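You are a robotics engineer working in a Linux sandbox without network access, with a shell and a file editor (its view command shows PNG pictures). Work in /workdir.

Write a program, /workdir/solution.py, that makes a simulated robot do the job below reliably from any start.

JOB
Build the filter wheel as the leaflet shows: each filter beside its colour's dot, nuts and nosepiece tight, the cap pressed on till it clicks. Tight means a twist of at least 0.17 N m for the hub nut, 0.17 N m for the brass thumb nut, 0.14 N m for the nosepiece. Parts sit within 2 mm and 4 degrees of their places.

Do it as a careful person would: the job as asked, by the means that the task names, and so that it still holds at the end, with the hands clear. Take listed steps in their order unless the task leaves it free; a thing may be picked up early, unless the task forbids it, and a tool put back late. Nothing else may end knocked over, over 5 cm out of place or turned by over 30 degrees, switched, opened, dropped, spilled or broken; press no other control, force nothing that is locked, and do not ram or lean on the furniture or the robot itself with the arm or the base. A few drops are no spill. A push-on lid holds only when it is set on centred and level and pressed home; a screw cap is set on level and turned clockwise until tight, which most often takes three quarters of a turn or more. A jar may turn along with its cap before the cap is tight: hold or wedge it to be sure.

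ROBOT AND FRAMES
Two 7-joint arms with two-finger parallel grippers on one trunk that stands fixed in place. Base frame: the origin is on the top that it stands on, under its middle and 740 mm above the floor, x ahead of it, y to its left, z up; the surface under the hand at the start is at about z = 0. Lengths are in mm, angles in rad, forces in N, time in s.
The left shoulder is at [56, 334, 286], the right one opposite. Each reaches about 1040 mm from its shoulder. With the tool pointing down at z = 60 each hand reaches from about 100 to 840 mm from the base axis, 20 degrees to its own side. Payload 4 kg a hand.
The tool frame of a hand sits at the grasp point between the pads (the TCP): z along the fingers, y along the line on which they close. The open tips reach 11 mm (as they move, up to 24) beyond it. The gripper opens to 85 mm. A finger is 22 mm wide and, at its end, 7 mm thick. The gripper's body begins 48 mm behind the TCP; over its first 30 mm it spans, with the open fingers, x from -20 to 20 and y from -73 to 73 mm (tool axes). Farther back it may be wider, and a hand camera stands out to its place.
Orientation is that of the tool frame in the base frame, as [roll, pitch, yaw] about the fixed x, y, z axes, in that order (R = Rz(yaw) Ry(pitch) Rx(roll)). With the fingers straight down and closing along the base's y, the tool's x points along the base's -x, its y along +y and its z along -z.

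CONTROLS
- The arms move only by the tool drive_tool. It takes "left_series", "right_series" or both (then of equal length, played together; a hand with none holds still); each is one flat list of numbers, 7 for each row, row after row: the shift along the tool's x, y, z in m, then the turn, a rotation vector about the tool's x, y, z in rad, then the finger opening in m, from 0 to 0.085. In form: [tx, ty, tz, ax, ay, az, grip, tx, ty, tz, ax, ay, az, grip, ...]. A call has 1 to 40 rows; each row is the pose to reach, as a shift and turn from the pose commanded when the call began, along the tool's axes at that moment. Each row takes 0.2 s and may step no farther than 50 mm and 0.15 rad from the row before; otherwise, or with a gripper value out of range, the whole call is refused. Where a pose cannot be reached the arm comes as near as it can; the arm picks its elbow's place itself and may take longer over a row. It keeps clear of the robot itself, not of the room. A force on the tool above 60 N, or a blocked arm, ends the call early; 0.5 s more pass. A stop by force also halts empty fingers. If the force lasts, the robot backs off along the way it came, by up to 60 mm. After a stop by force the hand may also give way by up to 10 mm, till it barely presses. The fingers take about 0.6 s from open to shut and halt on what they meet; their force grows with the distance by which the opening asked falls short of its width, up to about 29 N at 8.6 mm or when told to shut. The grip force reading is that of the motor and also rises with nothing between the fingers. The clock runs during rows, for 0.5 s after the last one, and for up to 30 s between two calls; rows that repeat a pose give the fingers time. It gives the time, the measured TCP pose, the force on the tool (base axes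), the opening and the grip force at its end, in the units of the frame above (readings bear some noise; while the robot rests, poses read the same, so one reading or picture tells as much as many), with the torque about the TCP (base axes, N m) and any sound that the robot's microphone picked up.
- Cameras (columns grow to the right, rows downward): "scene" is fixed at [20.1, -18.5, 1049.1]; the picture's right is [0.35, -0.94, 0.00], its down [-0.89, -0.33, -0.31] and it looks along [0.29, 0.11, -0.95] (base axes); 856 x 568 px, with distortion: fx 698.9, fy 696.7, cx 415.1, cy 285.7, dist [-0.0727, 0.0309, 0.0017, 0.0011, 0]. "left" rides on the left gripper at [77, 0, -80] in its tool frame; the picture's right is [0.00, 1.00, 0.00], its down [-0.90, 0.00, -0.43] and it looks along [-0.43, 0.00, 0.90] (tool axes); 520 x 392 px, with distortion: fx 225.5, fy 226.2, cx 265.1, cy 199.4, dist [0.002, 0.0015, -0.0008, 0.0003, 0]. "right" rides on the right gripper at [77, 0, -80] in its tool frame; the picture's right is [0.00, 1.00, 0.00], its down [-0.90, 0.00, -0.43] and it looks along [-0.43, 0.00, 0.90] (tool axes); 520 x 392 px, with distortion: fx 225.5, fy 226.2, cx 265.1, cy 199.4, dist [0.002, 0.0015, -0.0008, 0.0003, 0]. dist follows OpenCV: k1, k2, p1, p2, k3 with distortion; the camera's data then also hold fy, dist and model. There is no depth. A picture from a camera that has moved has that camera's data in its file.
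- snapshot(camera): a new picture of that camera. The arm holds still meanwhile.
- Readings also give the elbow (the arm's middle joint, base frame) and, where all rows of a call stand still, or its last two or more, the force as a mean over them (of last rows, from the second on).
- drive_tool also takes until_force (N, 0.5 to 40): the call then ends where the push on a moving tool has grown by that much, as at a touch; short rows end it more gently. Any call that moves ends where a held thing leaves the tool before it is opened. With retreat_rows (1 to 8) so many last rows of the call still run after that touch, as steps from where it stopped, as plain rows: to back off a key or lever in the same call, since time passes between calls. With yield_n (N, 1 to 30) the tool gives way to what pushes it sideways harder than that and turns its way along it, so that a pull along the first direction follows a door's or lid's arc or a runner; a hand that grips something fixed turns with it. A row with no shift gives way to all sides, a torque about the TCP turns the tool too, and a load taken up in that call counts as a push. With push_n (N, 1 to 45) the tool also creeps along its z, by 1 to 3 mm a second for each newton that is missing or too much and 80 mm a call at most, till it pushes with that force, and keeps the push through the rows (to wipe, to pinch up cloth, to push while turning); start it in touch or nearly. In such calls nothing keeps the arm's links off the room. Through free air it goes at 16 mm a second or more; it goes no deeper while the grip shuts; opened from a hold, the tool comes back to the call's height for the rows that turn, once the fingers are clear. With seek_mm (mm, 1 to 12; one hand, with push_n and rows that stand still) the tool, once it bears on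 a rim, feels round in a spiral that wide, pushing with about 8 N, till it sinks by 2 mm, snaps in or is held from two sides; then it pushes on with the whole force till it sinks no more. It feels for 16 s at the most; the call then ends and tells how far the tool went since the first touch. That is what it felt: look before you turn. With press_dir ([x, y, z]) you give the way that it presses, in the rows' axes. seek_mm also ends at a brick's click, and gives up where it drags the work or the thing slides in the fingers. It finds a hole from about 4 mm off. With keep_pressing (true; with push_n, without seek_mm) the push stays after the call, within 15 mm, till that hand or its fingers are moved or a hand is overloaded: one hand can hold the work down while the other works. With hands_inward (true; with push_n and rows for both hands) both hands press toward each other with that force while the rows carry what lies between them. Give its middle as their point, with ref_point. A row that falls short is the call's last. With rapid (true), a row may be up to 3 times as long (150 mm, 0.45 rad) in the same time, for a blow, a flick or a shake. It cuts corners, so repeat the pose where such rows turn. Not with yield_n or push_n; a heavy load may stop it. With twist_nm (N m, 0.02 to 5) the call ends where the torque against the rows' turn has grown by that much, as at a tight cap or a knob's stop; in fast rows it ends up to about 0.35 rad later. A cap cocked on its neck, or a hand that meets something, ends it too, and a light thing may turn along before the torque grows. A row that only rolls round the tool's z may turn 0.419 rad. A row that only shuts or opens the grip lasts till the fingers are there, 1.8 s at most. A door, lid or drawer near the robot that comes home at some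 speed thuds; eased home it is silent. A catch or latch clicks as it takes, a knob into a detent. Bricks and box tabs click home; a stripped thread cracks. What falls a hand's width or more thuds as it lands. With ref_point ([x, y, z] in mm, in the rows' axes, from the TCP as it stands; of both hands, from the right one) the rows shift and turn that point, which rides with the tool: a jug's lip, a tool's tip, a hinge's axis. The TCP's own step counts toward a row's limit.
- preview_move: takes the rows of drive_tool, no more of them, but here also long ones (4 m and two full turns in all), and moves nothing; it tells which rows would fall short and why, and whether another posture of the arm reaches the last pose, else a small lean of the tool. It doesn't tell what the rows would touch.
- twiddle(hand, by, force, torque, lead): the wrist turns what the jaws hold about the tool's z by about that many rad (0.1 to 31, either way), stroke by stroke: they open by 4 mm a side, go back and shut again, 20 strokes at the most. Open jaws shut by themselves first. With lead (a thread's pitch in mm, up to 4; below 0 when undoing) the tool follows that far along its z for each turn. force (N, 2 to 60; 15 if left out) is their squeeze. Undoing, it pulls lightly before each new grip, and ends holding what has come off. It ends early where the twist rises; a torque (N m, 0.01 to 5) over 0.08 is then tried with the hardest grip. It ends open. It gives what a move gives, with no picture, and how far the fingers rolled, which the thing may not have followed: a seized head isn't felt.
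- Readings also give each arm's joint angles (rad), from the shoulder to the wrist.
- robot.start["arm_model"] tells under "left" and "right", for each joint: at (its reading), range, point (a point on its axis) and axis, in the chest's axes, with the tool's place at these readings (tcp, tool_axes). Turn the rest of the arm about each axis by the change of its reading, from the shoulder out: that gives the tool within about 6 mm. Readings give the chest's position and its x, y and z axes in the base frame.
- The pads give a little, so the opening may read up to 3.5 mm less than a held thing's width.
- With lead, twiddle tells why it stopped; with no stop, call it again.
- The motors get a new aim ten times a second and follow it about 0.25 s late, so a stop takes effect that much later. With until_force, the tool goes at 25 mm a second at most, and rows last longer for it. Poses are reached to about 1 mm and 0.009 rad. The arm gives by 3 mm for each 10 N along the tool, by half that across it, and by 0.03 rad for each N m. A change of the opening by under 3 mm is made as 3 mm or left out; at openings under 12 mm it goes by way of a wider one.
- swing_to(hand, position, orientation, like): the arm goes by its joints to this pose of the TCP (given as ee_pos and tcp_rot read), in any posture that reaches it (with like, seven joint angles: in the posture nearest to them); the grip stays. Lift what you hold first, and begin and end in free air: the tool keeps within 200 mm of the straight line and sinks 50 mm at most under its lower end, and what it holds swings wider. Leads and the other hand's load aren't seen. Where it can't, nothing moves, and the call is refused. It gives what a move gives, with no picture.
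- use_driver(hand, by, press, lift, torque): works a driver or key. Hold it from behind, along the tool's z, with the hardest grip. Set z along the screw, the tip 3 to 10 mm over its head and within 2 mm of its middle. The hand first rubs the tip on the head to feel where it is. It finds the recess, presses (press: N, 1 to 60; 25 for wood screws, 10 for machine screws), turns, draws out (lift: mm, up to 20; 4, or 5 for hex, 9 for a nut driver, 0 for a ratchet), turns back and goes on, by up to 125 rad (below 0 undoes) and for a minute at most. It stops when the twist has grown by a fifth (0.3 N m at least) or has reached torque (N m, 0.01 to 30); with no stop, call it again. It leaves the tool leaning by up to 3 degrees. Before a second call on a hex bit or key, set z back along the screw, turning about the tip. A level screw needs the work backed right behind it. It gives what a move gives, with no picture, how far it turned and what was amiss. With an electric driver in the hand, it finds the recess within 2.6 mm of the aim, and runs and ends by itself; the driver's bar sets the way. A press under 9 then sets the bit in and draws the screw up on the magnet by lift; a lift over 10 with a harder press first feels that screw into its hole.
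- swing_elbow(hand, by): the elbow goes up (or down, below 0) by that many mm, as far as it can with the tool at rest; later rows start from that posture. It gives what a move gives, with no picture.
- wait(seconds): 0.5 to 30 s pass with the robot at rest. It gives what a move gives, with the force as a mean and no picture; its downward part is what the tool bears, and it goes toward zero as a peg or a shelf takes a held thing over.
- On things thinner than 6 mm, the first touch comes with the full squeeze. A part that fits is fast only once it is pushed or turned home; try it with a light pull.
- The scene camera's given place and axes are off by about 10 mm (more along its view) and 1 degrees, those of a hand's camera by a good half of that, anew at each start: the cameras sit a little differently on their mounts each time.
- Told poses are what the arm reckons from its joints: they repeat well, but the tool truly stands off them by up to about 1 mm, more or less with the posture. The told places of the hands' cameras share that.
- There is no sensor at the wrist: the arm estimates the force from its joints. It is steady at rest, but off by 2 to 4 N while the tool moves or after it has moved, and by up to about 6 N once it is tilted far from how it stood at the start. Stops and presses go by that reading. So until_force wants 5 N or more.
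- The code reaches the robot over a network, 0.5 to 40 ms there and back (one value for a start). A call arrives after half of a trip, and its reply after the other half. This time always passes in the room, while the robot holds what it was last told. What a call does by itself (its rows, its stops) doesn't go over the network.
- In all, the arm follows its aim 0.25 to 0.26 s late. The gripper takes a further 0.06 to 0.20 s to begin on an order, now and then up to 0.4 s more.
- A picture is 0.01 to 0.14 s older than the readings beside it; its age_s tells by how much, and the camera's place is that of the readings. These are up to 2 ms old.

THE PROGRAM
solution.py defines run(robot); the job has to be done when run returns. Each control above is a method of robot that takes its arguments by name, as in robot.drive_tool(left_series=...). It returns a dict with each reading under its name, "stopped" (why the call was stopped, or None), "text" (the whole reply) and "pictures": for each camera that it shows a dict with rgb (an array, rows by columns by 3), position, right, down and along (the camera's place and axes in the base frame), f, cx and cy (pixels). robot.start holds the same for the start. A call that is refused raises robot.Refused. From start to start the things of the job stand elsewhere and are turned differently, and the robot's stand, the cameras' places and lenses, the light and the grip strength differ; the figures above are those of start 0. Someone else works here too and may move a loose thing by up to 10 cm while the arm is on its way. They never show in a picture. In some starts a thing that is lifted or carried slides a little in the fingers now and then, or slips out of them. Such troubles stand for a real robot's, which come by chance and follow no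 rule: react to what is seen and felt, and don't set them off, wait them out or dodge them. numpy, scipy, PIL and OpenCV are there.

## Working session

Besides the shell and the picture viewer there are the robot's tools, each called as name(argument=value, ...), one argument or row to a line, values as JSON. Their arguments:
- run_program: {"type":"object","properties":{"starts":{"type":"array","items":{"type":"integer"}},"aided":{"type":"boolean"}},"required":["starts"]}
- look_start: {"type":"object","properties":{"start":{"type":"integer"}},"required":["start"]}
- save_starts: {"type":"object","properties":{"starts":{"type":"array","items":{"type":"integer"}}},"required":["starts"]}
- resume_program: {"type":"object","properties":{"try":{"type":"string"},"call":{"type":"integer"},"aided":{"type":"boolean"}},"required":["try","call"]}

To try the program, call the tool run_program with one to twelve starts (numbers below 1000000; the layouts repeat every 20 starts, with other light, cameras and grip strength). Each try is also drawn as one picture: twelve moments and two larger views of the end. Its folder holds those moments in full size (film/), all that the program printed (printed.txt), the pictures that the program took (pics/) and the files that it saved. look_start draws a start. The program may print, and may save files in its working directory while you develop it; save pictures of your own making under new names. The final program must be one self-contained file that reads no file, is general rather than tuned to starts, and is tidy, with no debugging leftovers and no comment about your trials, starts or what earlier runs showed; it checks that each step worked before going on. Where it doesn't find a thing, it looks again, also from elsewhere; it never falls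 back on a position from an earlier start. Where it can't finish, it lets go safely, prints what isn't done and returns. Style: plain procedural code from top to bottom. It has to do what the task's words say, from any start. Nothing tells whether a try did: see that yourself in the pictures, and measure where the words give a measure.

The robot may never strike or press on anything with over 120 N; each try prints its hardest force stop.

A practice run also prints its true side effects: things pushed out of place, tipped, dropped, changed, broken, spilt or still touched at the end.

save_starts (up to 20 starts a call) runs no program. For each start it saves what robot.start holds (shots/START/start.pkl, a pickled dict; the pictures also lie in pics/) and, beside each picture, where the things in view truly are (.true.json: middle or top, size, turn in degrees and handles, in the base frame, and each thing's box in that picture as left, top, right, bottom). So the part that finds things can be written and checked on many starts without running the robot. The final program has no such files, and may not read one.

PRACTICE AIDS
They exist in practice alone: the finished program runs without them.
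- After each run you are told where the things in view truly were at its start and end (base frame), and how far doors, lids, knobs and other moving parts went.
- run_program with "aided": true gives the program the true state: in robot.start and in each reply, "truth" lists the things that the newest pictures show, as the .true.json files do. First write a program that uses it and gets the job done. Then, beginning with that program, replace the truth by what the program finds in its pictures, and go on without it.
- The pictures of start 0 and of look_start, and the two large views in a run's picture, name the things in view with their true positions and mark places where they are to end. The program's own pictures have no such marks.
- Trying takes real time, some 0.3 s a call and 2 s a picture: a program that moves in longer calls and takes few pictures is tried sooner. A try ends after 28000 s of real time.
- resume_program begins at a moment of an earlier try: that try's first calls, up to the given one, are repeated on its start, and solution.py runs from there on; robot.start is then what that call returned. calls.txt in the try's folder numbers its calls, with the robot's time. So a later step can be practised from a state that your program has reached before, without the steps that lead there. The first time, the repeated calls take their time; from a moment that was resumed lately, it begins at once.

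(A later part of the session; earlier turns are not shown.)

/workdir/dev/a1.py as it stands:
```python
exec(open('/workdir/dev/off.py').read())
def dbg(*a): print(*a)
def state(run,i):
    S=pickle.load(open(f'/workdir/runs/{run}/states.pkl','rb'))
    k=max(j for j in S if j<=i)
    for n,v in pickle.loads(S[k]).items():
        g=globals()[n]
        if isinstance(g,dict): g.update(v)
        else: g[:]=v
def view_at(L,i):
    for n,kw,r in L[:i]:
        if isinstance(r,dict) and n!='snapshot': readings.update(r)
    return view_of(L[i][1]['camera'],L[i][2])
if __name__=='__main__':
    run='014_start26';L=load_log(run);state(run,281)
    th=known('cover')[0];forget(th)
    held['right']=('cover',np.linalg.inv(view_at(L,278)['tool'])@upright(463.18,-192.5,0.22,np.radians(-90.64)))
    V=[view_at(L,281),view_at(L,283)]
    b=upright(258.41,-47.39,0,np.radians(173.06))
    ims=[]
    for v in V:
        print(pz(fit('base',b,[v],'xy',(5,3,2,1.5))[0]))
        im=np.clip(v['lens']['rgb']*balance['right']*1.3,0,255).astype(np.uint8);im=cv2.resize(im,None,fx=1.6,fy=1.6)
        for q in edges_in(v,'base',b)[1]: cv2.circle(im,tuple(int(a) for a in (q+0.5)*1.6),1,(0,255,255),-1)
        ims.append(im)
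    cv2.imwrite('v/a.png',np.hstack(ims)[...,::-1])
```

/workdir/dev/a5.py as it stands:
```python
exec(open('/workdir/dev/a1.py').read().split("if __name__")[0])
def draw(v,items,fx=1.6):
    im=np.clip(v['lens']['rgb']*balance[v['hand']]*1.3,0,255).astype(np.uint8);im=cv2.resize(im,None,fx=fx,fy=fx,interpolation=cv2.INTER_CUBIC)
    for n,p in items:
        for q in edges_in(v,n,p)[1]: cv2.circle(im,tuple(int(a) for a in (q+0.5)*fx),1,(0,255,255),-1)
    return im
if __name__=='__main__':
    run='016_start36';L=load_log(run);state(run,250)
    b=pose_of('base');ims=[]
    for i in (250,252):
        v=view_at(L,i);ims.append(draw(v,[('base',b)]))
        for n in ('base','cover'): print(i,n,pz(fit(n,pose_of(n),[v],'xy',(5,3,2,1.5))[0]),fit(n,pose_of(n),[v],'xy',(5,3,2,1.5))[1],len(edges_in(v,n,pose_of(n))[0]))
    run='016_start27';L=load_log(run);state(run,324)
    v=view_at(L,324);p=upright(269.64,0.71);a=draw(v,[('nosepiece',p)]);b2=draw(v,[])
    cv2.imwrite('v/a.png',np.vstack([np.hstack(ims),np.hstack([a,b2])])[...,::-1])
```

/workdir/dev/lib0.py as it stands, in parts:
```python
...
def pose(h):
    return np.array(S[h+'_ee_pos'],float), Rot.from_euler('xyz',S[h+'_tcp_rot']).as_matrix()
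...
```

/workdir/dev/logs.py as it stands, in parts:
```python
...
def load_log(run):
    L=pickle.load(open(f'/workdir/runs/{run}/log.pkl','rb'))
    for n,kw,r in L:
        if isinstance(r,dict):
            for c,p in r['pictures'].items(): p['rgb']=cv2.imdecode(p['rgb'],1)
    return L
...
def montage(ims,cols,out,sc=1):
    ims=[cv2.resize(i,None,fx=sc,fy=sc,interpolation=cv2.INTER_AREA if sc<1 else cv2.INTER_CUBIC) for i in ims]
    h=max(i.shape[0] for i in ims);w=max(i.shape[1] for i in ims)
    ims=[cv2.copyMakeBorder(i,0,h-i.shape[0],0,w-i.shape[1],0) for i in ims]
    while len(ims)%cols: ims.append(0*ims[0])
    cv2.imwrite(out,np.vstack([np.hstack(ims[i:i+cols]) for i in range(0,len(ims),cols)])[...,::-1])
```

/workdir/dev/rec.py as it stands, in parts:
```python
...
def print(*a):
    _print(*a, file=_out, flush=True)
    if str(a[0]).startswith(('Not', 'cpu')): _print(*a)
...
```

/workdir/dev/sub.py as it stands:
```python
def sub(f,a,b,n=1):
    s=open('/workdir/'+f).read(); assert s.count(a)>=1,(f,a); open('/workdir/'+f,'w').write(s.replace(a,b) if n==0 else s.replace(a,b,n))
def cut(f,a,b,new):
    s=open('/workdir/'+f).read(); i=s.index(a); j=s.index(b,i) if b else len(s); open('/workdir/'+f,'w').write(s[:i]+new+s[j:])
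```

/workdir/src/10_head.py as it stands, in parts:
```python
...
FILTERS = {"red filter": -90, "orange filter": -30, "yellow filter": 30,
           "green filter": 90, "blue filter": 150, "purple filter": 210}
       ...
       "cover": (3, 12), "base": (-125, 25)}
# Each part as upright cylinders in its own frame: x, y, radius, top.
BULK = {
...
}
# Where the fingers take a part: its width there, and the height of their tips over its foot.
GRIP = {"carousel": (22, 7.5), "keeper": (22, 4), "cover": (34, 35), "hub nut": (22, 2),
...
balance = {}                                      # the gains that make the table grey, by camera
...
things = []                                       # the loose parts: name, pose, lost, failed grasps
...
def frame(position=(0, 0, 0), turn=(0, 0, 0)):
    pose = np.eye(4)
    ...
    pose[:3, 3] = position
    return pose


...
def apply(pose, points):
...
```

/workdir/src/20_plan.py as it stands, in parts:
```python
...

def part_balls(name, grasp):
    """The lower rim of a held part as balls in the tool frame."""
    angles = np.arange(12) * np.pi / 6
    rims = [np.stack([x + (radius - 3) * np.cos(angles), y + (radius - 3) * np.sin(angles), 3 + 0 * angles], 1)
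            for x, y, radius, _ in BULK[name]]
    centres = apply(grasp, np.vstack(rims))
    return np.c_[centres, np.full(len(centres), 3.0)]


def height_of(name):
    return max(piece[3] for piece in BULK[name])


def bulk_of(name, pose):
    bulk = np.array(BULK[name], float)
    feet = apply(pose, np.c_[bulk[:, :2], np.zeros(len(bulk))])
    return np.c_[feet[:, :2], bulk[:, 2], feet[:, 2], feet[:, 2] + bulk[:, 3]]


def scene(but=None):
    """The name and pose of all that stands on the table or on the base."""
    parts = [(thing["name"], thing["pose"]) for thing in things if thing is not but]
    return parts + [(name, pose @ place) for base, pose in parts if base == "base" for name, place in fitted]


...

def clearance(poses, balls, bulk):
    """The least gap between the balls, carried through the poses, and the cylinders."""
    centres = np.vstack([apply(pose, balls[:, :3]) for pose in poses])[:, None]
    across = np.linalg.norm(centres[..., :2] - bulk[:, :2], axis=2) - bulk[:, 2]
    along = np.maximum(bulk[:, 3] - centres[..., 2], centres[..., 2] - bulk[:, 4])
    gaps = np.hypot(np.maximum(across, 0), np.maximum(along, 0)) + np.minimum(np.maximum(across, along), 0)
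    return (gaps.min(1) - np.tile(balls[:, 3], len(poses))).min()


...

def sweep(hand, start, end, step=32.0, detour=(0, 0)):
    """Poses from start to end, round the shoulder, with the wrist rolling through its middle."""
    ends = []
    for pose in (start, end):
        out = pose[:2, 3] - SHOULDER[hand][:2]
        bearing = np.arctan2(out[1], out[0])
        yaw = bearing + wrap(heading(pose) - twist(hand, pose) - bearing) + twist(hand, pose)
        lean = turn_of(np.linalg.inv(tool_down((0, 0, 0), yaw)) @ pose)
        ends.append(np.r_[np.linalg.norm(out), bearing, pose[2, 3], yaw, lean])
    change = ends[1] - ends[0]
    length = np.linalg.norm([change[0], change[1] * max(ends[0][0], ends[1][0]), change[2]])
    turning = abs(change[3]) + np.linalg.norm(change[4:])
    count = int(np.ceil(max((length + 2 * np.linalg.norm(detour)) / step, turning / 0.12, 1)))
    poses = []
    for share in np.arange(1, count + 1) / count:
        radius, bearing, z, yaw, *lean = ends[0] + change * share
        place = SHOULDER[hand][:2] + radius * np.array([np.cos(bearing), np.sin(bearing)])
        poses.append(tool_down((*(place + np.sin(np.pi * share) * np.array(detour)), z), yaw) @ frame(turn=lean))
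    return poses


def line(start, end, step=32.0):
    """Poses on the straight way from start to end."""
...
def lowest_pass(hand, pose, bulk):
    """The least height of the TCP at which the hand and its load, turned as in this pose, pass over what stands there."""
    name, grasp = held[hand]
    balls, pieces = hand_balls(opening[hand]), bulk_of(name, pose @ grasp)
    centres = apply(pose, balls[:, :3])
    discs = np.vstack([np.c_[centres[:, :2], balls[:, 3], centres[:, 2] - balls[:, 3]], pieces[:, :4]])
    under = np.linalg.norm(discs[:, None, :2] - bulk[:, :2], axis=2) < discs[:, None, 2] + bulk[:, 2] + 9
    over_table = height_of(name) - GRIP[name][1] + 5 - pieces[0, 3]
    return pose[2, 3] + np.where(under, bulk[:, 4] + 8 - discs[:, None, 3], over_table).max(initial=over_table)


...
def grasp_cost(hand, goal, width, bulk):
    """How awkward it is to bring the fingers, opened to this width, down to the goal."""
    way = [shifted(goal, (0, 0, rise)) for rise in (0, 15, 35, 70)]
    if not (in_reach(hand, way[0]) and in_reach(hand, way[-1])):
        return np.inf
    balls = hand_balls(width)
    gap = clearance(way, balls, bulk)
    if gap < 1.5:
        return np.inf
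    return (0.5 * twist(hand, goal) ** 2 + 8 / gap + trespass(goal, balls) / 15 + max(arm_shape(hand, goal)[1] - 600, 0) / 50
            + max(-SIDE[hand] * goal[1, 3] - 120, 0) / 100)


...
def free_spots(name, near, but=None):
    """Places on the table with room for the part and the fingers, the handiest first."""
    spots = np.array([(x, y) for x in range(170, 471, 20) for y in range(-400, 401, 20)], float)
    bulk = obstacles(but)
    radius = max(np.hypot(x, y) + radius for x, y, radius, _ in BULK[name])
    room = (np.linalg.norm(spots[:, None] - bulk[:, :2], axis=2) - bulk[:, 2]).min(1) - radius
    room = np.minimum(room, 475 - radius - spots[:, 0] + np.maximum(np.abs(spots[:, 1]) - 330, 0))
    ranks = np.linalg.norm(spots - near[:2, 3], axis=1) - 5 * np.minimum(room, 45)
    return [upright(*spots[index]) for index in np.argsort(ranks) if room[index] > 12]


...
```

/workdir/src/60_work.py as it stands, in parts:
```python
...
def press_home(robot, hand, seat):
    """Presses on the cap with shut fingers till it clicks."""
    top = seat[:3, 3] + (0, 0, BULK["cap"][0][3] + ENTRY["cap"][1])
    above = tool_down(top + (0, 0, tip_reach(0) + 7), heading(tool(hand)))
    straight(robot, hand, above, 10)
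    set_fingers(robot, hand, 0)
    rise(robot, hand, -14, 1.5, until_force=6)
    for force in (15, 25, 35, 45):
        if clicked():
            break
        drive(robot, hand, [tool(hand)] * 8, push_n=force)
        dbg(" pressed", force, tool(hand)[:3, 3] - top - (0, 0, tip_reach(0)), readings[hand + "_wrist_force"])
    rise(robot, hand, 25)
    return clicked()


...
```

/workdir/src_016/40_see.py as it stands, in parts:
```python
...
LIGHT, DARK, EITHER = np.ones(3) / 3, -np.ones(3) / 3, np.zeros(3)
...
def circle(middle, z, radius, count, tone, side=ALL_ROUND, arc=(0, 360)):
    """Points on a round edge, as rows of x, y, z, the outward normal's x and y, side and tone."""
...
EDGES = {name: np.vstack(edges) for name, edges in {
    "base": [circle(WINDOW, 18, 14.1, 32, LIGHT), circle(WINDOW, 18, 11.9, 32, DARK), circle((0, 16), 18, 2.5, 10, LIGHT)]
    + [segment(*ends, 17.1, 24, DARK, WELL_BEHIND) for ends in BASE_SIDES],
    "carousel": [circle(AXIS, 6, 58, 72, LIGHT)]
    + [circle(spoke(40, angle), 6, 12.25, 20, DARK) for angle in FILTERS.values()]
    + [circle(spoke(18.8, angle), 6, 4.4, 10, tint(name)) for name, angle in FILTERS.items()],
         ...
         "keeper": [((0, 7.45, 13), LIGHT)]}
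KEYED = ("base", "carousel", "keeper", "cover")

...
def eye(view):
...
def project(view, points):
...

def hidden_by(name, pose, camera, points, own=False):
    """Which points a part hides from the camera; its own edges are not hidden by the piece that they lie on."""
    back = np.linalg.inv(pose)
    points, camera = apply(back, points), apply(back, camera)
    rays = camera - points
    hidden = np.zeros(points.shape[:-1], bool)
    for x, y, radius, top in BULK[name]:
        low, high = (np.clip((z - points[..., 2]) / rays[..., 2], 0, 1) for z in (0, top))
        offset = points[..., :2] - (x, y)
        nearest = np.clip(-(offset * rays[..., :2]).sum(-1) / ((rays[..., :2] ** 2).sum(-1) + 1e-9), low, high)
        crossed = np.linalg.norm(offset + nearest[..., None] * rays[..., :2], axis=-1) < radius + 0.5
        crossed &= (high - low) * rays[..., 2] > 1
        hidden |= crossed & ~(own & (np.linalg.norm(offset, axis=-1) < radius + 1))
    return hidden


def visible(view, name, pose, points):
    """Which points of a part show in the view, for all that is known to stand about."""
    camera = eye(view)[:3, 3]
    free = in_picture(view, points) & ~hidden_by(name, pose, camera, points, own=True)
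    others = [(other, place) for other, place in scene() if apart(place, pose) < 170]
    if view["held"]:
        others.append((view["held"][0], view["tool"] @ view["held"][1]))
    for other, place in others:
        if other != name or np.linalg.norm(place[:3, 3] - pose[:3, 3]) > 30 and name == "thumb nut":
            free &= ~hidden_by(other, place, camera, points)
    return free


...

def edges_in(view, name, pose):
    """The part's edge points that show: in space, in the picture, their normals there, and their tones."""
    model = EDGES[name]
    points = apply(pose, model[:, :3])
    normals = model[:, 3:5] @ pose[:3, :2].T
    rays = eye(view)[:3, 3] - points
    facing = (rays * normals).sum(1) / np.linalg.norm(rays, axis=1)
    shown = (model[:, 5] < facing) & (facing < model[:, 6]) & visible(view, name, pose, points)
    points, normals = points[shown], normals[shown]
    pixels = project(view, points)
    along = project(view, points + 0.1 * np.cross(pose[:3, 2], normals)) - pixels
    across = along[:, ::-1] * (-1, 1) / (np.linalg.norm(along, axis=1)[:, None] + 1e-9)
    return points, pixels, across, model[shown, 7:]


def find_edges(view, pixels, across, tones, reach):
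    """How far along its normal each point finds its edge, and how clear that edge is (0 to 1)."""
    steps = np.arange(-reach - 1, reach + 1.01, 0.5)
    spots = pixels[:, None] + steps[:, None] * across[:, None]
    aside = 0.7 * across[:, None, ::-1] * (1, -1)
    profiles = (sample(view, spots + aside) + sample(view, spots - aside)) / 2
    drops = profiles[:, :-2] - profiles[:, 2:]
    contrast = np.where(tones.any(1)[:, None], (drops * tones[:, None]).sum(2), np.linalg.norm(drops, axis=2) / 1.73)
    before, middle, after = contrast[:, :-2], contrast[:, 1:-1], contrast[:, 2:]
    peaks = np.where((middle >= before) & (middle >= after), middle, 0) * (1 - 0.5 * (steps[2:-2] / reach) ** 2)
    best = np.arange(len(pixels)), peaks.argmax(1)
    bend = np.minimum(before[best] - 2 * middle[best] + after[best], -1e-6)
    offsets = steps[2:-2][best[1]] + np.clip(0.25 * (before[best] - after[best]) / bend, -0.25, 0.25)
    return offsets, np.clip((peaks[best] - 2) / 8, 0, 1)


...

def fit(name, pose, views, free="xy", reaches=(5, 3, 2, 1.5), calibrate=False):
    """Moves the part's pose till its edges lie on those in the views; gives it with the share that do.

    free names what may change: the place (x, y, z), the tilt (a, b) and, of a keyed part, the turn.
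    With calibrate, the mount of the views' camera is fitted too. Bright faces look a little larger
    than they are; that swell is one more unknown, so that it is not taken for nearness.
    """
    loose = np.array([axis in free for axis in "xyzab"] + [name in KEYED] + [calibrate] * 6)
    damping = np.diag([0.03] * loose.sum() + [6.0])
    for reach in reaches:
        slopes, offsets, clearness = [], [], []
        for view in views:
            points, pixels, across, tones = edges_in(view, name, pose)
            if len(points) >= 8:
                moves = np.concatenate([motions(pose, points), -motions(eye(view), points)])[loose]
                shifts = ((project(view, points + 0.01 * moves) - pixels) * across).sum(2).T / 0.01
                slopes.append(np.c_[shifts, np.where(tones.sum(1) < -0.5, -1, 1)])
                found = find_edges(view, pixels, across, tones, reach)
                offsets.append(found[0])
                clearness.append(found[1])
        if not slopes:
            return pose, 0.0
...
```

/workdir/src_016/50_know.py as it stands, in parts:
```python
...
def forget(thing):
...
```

View /workdir/runs/018_start55/film.png

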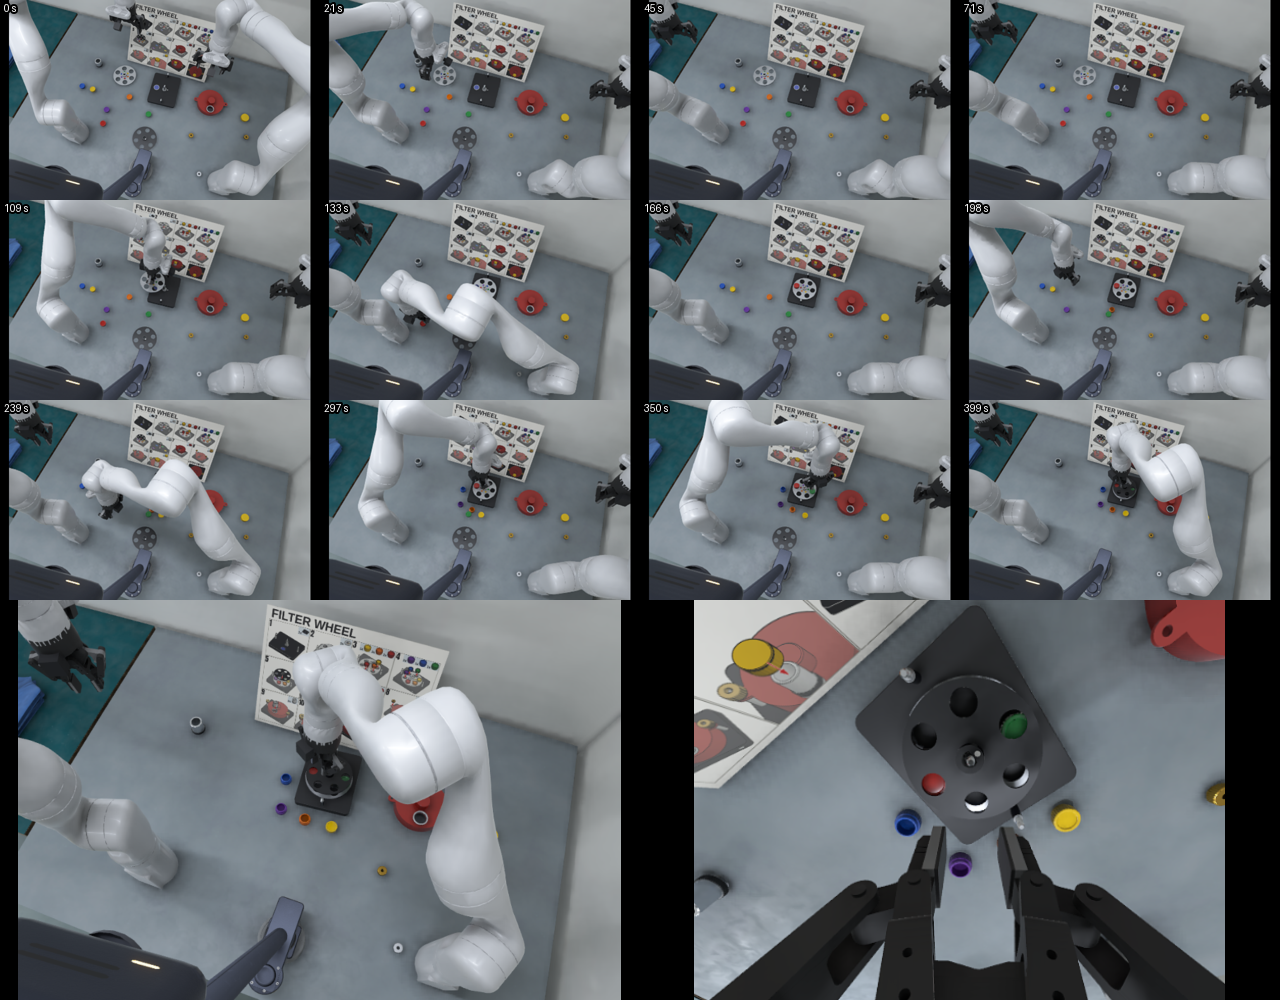

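```bash
cd /workdir && cat dev/logs.py dev/mont.py; cat > dev/s1.py <<'E'
exec(open('/workdir/dev/a5.py').read().split("if __name__")[0])
import re
TN={'base':'drive base','carousel':'filter carousel','keeper':'black keeper plate','cover':'red wheel cover','thumb nut':'brass thumb nut','cap':'yellow dust cap'}
def samples(pat):
    S=[]
    for d in sorted(glob.glob('/workdir/runs/%s*'%pat)):
        run=os.path.basename(d);L=None;last=0
        for l in open(d+'/debug.txt'):
            if 'state kept' in l: last=int(re.match(r'\[(\d+)',l).group(1))
            m=re.match(r'\[(\d+)\] SAMPLE (.*?) from',l)
            if m:
                L=L or load_log(run);i=int(m.group(1));S.append((run,L,last,i,m.group(2)))
    return S
def setup(s):
    run,L,a,b,name=s;state(run,a)
    V=[view_at(L,i) for i in range(a,b+1) if L[i][0]=='snapshot']
    place=things[-1]['pose'];T=[]
    for i in range(a+1,min(b+6,len(L))):
        if isinstance(L[i][2],dict): T+=[t for t in L[i][2].get('truth') or [] if t['name']==TN.get(name,name)]
    T=[t for t in T if np.hypot(*(np.array(t['centre'][:2])-place[:2,3]))<150 and not(name=='thumb nut' and t['tilt']<3 and 56<t['centre'][2]<60)]
    return V,place,(T[0] if T else None)
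def crop(v,p,half=34,size=200):
    c=project(v,np.array([p],float))[0];d=np.linalg.norm(eye(v)[:3,3]-p);h=half*225/d*1.1;s=size/(2*h)
    M=np.array([[s,0,size/2-s*c[0]],[0,s,size/2-s*c[1]]])
    return cv2.warpAffine(np.clip(v['lens']['rgb']*balance[v['hand']]*1.3,0,255).astype(np.uint8),M,(size,size),flags=cv2.INTER_CUBIC),M
import os
if __name__=='__main__':
    ims=[]
    for s in samples('018'):
        V,place,t=setup(s)
        if t and t['tilt']>30 and height_of(s[4])<45:
            print(s[0],s[4],t)
            row=[crop(v,t['centre'],26,230)[0] for v in V]
            ims+=row+[row[0]*0]*(3-len(row))
    montage(ims,6,'v/a.png')
E
python3 dev/s1.py
```

```text
import pickle,cv2,numpy as np
def load_log(run):
    L=pickle.load(open(f'/workdir/runs/{run}/log.pkl','rb'))
    for n,kw,r in L:
        if isinstance(r,dict):
            for c,p in r['pictures'].items(): p['rgb']=cv2.imdecode(p['rgb'],1)
    return L
def snaps(L): return [(i,kw['camera'],r) for i,(n,kw,r) in enumerate(L) if n=='snapshot']
def montage(ims,cols,out,sc=1):
    ims=[cv2.resize(i,None,fx=sc,fy=sc,interpolation=cv2.INTER_AREA if sc<1 else cv2.INTER_CUBIC) for i in ims]
    h=max(i.shape[0] for i in ims);w=max(i.shape[1] for i in ims)
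    ims=[cv2.copyMakeBorder(i,0,h-i.shape[0],0,w-i.shape[1],0) for i in ims]
    while len(ims)%cols: ims.append(0*ims[0])
    cv2.imwrite(out,np.vstack([np.hstack(ims[i:i+cols]) for i in range(0,len(ims),cols)])[...,::-1])
import sys,pickle,cv2,numpy as np
def load(f):
    if f.endswith('.pkl'): return pickle.load(open(f,'rb'))['rgb'][:,:,::-1].copy()
    return cv2.imread(f)
out,cols,scale=sys.argv[1],int(sys.argv[2]),float(sys.argv[3]); rot='rot' in sys.argv[4:]
ims=[load(f) for f in sys.argv[4:] if f!='rot']
if rot: ims=[i[::-1,::-1] for i in ims]
ims=[cv2.resize(i,None,fx=scale,fy=scale,interpolation=cv2.INTER_CUBIC if scale>=1 else cv2.INTER_AREA) for i in ims]
h=max(i.shape[0] for i in ims);w=max(i.shape[1] for i in ims)
M=np.zeros((h*((len(ims)+cols-1)//cols),w*cols,3),np.uint8)
for k,i in enumerate(ims): M[k//cols*h:k//cols*h+i.shape[0],k%cols*w:k%cols*w+i.shape[1]]=i
cv2.imwrite(out,M)Traceback (most recent call last):
  File "/workdir/dev/s1.py", line 1, in <module>
    exec(open('/workdir/dev/a5.py').read().split("if __name__")[0])
    ~~~~^^^^^^^^^^^^^^^^^^^^^^^^^^^^^^^^^^^^^^^^^^^^^^^^^^^^^^^^^^^
  File "<string>", line 1
    exec(open('/workdir/dev/a1.py').read().split("
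                                                 ^
SyntaxError: unterminated string literal (detected at line 1)
```

View /workdir/v/a.png

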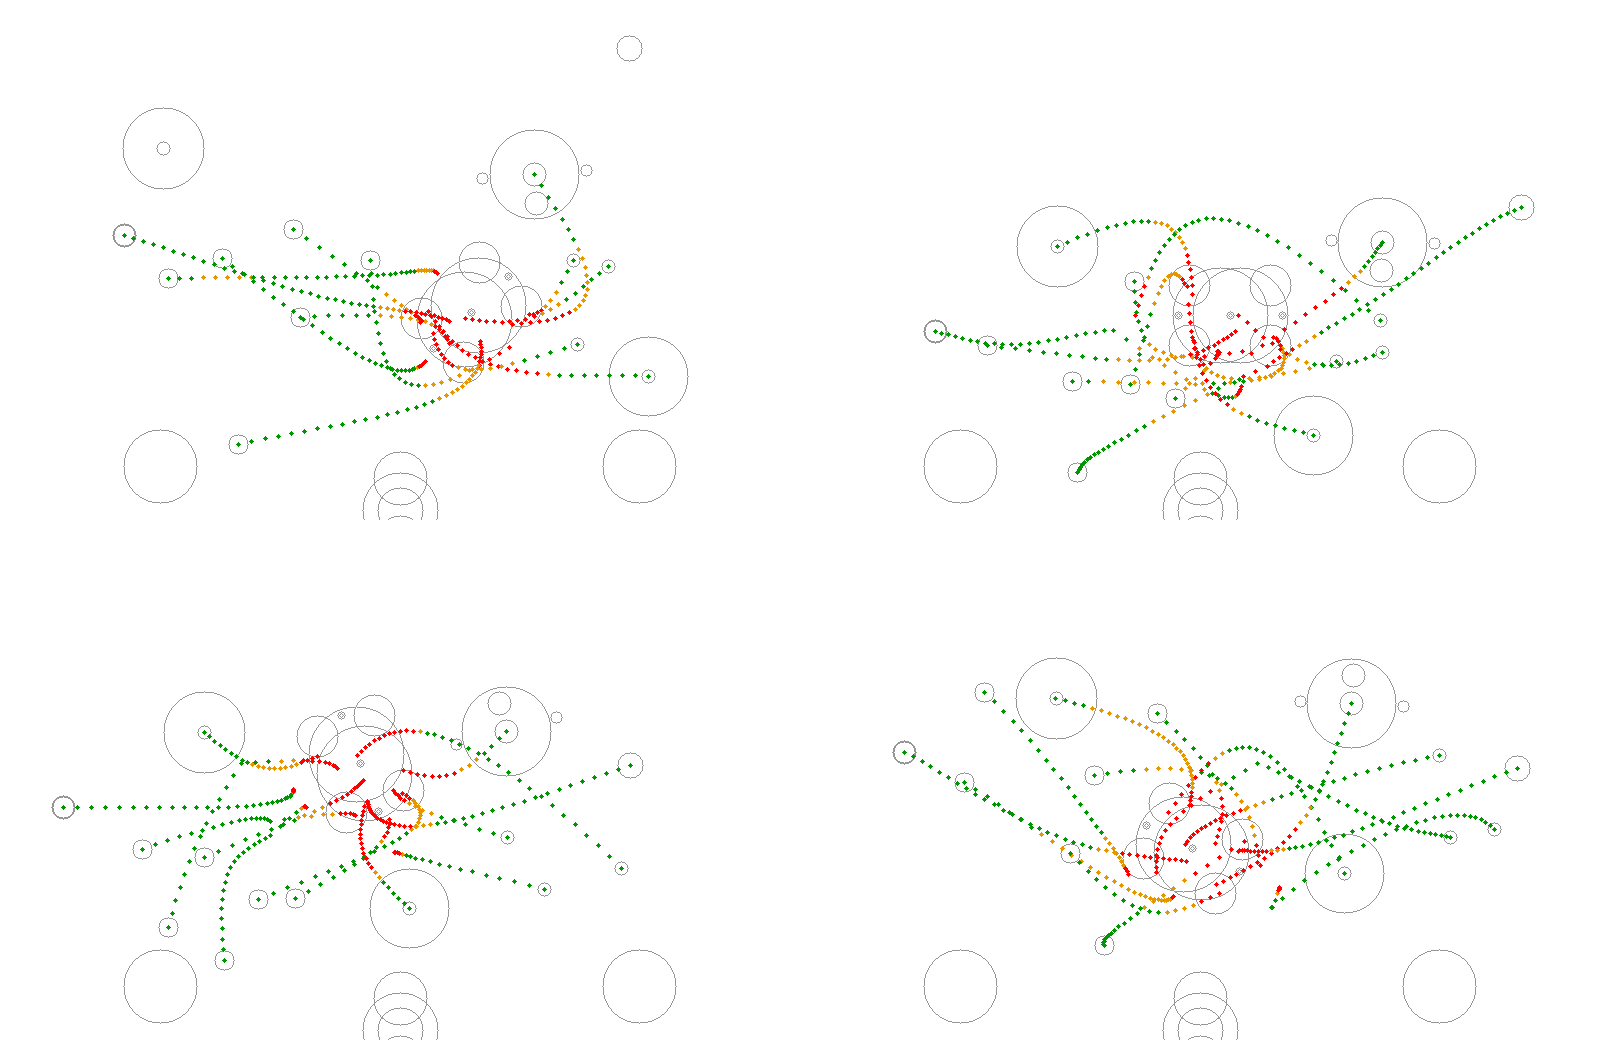

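```bash
cd /workdir && python3 - <<'E'
a1=open('dev/a1.py').read().split("if __name__")[0]
a5=open('dev/a5.py').read().split('\n',1)[1].split("if __name__")[0]
s1=open('dev/s1.py').read().split('\n',1)[1]
lib,main=s1.split("if __name__")
open('dev/lib.py','w').write(a1+a5+lib)
open('dev/s1.py','w').write("exec(open('/workdir/dev/lib.py').read())\nif __name__"+main)
E
python3 dev/s1.py
```

```text
018_start52 thumb nut {'name': 'brass thumb nut', 'centre': [283.0, 36.0, 52.0], 'size': [22.0, 22.0, 12.0], 'yaw': -94.0, 'tilt': 180, 'foot_top_z': [46.0, 58.0]}
018_start56 orange filter {'name': 'orange filter', 'centre': [159.0, 68.0, 8.0], 'size': [28.0, 28.0, 16.0], 'yaw': 75.0, 'tilt': 180, 'foot_top_z': [0.0, 17.0]}
018_start60 cap {'name': 'yellow dust cap', 'centre': [324.0, -37.0, 7.0], 'size': [38.0, 38.0, 14.0], 'yaw': -1.0, 'tilt': 180, 'foot_top_z': [0.0, 14.0]}
018_start62 nosepiece {'name': 'nosepiece', 'centre': [309.0, 117.0, 17.0], 'size': [36.0, 36.0, 40.0], 'yaw': 29.0, 'tilt': 94, 'foot_top_z': [-7.0, 42.0]}
018_start63 cap {'name': 'yellow dust cap', 'centre': [276.0, -29.0, 17.0], 'size': [38.0, 38.0, 14.0], 'yaw': 85.0, 'tilt': 37, 'foot_top_z': [-1.0, 35.0]}
```

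View /workdir/v/a.png

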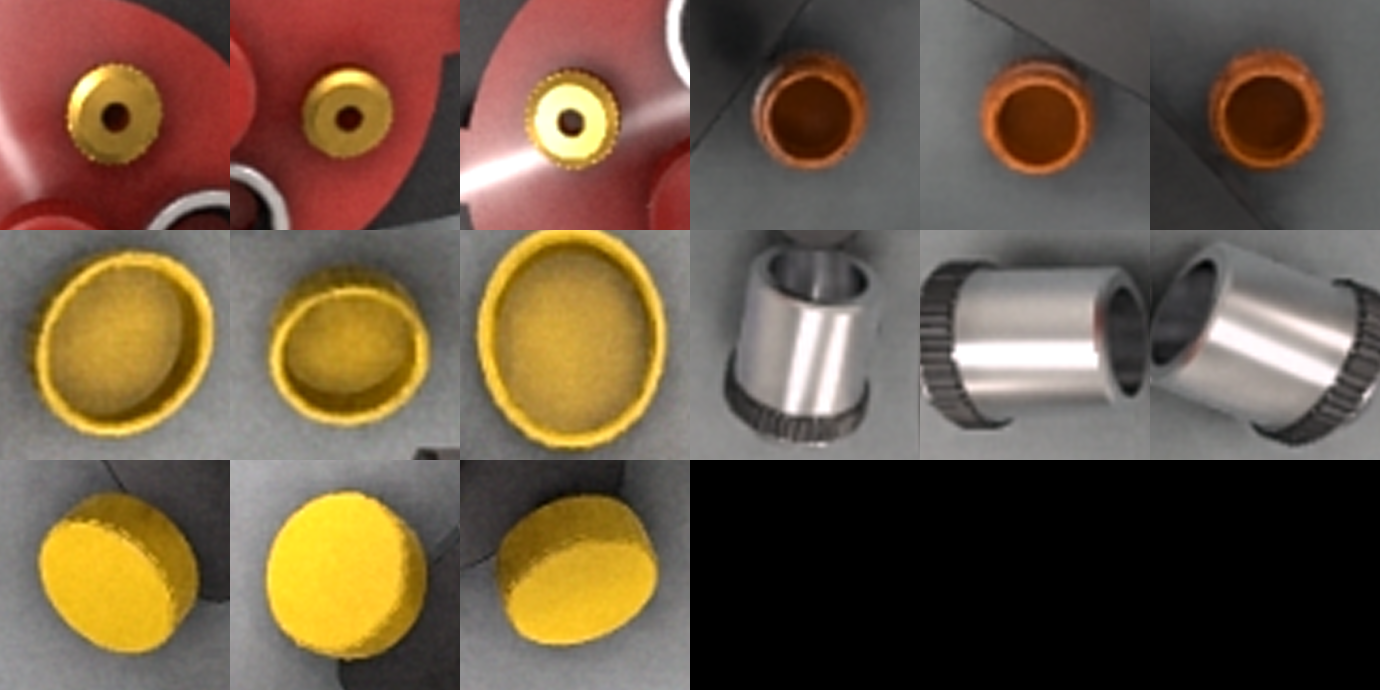

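```bash
cd /workdir && python3 - <<'E'
exec(open('dev/sub.py').read())
H='src/10_head.py'
cut(H,'# Each part as upright cylinders','# Where the fingers take','''# Each part as upright cylinders in its own frame, its body first: x, y, radius, bottom, top.
BULK = {name: np.array(pieces, float) for name, pieces in {
    "base": [(x, 0, 68, 0, 18) for x in (-14, 14)] + [(x, y, 30, 0, 18) for x in (-56, 56) for y in (-42, 42)]
    + [(x, 0, *piece) for x in (-72, 0, 72) for piece in ((6, 18, 51), (3.5, 51, 61))],
    "carousel": [(0, 0, 58, 0, 6), (0, 0, 11, 6, 18)],
    "keeper": [(0, 0, 56, 0, 3), (0, 0, 11, 3, 13)],
    "cover": [(0, 0, 63, 0, 28), (0, 0, 17, 28, 48.5), (0, -40, 18, 28, 33.5), (72, 0, 9, 0, 28), (-72, 0, 9, 0, 28)],
    "hub nut": [(0, 0, 11, 2.5, 11), (0, 0, 8.5, 0, 2.5)],
    "thumb nut": [(0, 0, 11, 2.5, 12), (0, 0, 8.5, 0, 2.5)],
    "nosepiece": [(0, 0, 15.5, 12, 40), (0, 0, 18, 4.2, 12), (0, 0, 14.5, 0, 4.2)],
    "cap": [(0, 0, 19, 0, 14)],
    **{name: [(0, 0, 14, 5, 16.5), (0, 0, 11.8, 0, 5)] for name in FILTERS},
}.items()}
''')
P='src/20_plan.py'
cut(P,'def part_balls','def scene','''def part_balls(name, grasp):
    """The rims of a held part as balls in the tool frame."""
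    rims = [(x + (radius - 2) * np.cos(angle), y + (radius - 2) * np.sin(angle), z)
            for x, y, radius, bottom, top in BULK[name] for z in (bottom + 2, top - 2) for angle in np.arange(12) * np.pi / 6]
    return np.c_[apply(grasp, np.array(rims)), np.full(len(rims), 2.0)]


def height_of(name):
    return BULK[name][:, 4].max()


def bulk_of(name, pose):
    """Upright cylinders round the pieces of a part, however it lies."""
    x, y, radius, bottom, top = BULK[name].T
    middles, length = apply(pose, np.c_[x, y, (bottom + top) / 2]), (top - bottom) / 2
    tilt = np.hypot(*pose[:2, 2])
    half = radius * tilt + length * abs(pose[2, 2])
    return np.c_[middles[:, :2], np.hypot(radius, length * tilt), middles[:, 2] - half, middles[:, 2] + half]


''')
cut(P,'def clearance','def sweep','''def gaps(points, bulk):
    """How far each point is from the nearest of the cylinders."""
    across = np.linalg.norm(points[:, None, :2] - bulk[:, :2], axis=2) - bulk[:, 2]
    along = np.maximum(bulk[:, 3] - points[:, 2:], points[:, 2:] - bulk[:, 4])
    return (np.hypot(np.maximum(across, 0), np.maximum(along, 0)) + np.minimum(np.maximum(across, along), 0)).min(1)


def clearance(poses, balls, bulk):
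    """The least gap between the balls, carried through the poses, and the cylinders."""
    return (gaps(np.vstack([apply(pose, balls[:, :3]) for pose in poses]), bulk) - np.tile(balls[:, 3], len(poses))).min()


def beyond(points, radii=0.0):
    """How far balls reach into the room's edge: the wall on the right, the leaflet leaning at the back."""
    x, y, z = points.T
    return radii + np.maximum(-y - 500, np.minimum(x - 0.7 * z - 460, 330 - np.abs(y)))


def trespass(pose, balls):
    return max(beyond(apply(pose, balls[:, :3]), balls[:, 3]).max(), 0)


''')
sub(P,"5 - pieces[0, 3]","5 - pieces[:, 3].min()")
sub(P,"    if gap < 1.5:","    if gap < 1.5 or trespass(goal, balls) > 100:")
sub(P,"    radius = max(np.hypot(x, y) + radius for x, y, radius, _ in BULK[name])\n","    radius = (np.hypot(*BULK[name].T[:2]) + BULK[name][:, 2]).max()\n")
S='src/40_see.py'
cut(S,'def hidden_by','def visible','''def hidden_by(name, pose, camera, points, own=False, margin=0.5):
    """Which points a part hides from the camera; its own edges are not hidden by the piece that they lie on."""
    back = np.linalg.inv(pose)
    points, camera = apply(back, points), apply(back, camera)
    rays = camera - points + 1e-6
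    hidden = np.zeros(points.shape[:-1], bool)
    for x, y, radius, bottom, top in BULK[name]:
        low, high = np.sort([np.clip((z - points[..., 2]) / rays[..., 2], 0, 1) for z in (bottom, top)], 0)
        spokes = points[..., :2] - (x, y)
        nearest = np.clip(-(spokes * rays[..., :2]).sum(-1) / (rays[..., :2] ** 2).sum(-1), low, high)
        crossed = np.linalg.norm(spokes + nearest[..., None] * rays[..., :2], axis=-1) < radius + margin
        crossed &= (high - low) * np.linalg.norm(rays, axis=-1) > 1.2
        hidden |= crossed & ~(own & (np.linalg.norm(spokes, axis=-1) < radius + 1))
    return hidden


''')
cut(S,'def edges_in','def find_edges','''def pictured(view, points, tangents):
    """Where edge points lie in the picture, and the edge's normals there."""
    pixels = project(view, points)
    along = project(view, points + 0.1 * tangents) - pixels
    return pixels, along[:, ::-1] * (-1, 1) / (np.linalg.norm(along, axis=1)[:, None] + 1e-9)


def edges_in(view, name, pose):
    """The edge points that show on a part which is the right way up: in space, in the picture, normals and tones."""
    model = EDGES[name]
    points = apply(pose, model[:, :3])
    normals = model[:, 3:5] @ pose[:3, :2].T
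    rays = eye(view)[:3, 3] - points
    facing = (rays * normals).sum(1) / np.linalg.norm(rays, axis=1)
    shown = (model[:, 5] < facing) & (facing < model[:, 6]) & visible(view, name, pose, points)
    return points[shown], *pictured(view, points[shown], np.cross(pose[:3, 2], normals[shown])), model[shown, 7:]


def outline(name, pose, camera):
    """The outline of a round part, however it lies, and the bore in the face that shows: points, tangents and tones."""
    seen_from = apply(np.linalg.inv(pose), camera)
    distance, bearing = np.hypot(*seen_from[:2]), np.arctan2(seen_from[1], seen_from[0])
    angles = np.arange(30) * np.pi / 15
    edges = []
    for _, _, radius, bottom, top in BULK[name][~BULK[name][:, :2].any(1)]:
        side_shows = distance * np.cos(angles - bearing) > radius
        for z, way in ((bottom, -1), (top, 1)):
            face_shows = way * (seen_from[2] - z) > 0
            edges += [(radius - 0.2, angle, z - 0.4 * way, way, 0, 0) for angle in angles[side_shows != face_shows]]
        if distance > 1.5 * radius:
            edges += [(radius, bearing + way * np.arccos(radius / distance), z, 0, -way, 0)
                      for way in (-1, 1) for z in np.arange(bottom + 1.5, top - 1, 2.5)]
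    for radius, z, way in zip(BORES.get(name, ()), (0, height_of(name)), (-1, 1)):
        if radius and way * (seen_from[2] - z) > 0.3 * distance:
            edges += [(radius, angle, z, way, 0, 1) for angle in angles[::1 if radius > 5 else 2]]
    radius, angle, z, around, along, bore = np.array(edges).T
    points = apply(pose, np.c_[radius * np.cos(angle), radius * np.sin(angle), z])
    tangents = np.c_[-around * np.sin(angle), around * np.cos(angle), along] @ pose[:3, :3].T
    shown = ~hidden_by(name, pose, camera, points, margin=-0.7)
    return points[shown], tangents[shown], np.outer(bore, DARK)[shown]


def outline_in(view, name, pose):
    points, tangents, tones = outline(name, pose, eye(view)[:3, 3])
    shown = visible(view, name, pose, points)
    return points[shown], *pictured(view, points[shown], tangents[shown]), tones[shown]


''')
sub(S,"reaches=(5, 3, 2, 1.5), calibrate=False):","reaches=(5, 3, 2, 1.5), edges=edges_in, calibrate=False):")
sub(S,"= edges_in(view, name, pose)\n            if len","= edges(view, name, pose)\n            if len")
sub(S,'KEYED = ("base"','''# The radii of the bores in the small parts' bottom and top faces.
BORES = {"hub nut": (3.5, 3.5), "thumb nut": (3.5, 3.5), "nosepiece": (11.9, 11.9), "cap": (16.2, 0),
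         **{name: (9.7, 0) for name in FILTERS}}
KEYED = ("base"''')
sub('src/60_work.py','BULK["cap"][0][3]','height_of("cap")')
E
cat > dev/s2.py <<'E'
exec(open('/workdir/dev/lib.py').read())
def tpose(name,t,az):
    a=np.radians(t['tilt']);p=frame(t['centre'],(a*np.cos(az),a*np.sin(az),0));return p@frame((0,0,-height_of(name)/2))
def show(v,name,p,c,half=26,size=230,edges=None):
    im,M=crop(v,c,half,size)
    P,uv,n,tones=(edges or outline_in)(v,name,p)
    for q,a in zip(uv,n):
        q=M@[*q,1];cv2.circle(im,tuple(int(x) for x in (q*16).round()),20,(0,255,255),-1,cv2.LINE_AA,4)
        cv2.line(im,tuple(int(x) for x in q),tuple(int(x) for x in q+5*a),(0,0,255),1)
    return im
if __name__=='__main__':
    ims=[]
    for s in samples('018'):
        V,place,t=setup(s);name=s[4];forget(things[-1])
        if t and height_of(name)<45 and name not in KEYED and (t['tilt']>30 or (s[0],name) in(('018_start56','yellow filter'),('018_start63','thumb nut'),('018_start60','nosepiece'))):
            p,sh=max((fit(name,tpose(name,t,az),V,'xyzab',edges=outline_in) for az in np.arange(8)*np.pi/4),key=lambda r:r[1])
            print(s[0],name,t['centre'],t['tilt'],apply(p,np.array([0,0,height_of(name)/2])),np.degrees(np.arccos(p[2,2])).round(),round(sh,2))
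            row=[show(v,name,p,t['centre']) for v in V]
            ims+=row+[row[0]*0]*(3-len(row))
    montage(ims,6,'v/a.png')
E
python3 dev/s2.py
```

```text
018_start52 thumb nut [283.0, 36.0, 52.0] 180 [282.64  36.4   50.81] 178.0 0.82
018_start56 orange filter [159.0, 68.0, 8.0] 180 [158.43  67.56   6.58] 178.0 0.78
018_start56 yellow filter [190.0, 70.0, 26.0] 0 [189.41  69.76  23.93] 5.0 0.81
018_start60 nosepiece [390.0, 163.0, 20.0] 0 [389.99 161.57  20.41] 1.0 0.7
018_start60 cap [324.0, -37.0, 7.0] 180 [324.18 -37.21   6.8 ] 176.0 0.91
018_start62 nosepiece [309.0, 117.0, 17.0] 94 [308.72 117.61  16.14] 89.0 0.65
018_start63 thumb nut [354.0, -94.0, 6.0] 0 [353.62 -95.18   4.39] 8.0 0.74
018_start63 thumb nut [389.0, -82.0, 6.0] 0 [388.75 -83.11   5.27] 14.0 0.63
018_start63 thumb nut [364.0, 34.0, 73.0] 0 [364.47  34.17  71.33] 4.0 0.78
018_start63 cap [276.0, -29.0, 17.0] 37 [276.38 -29.46  16.87] 38.0 0.96
```

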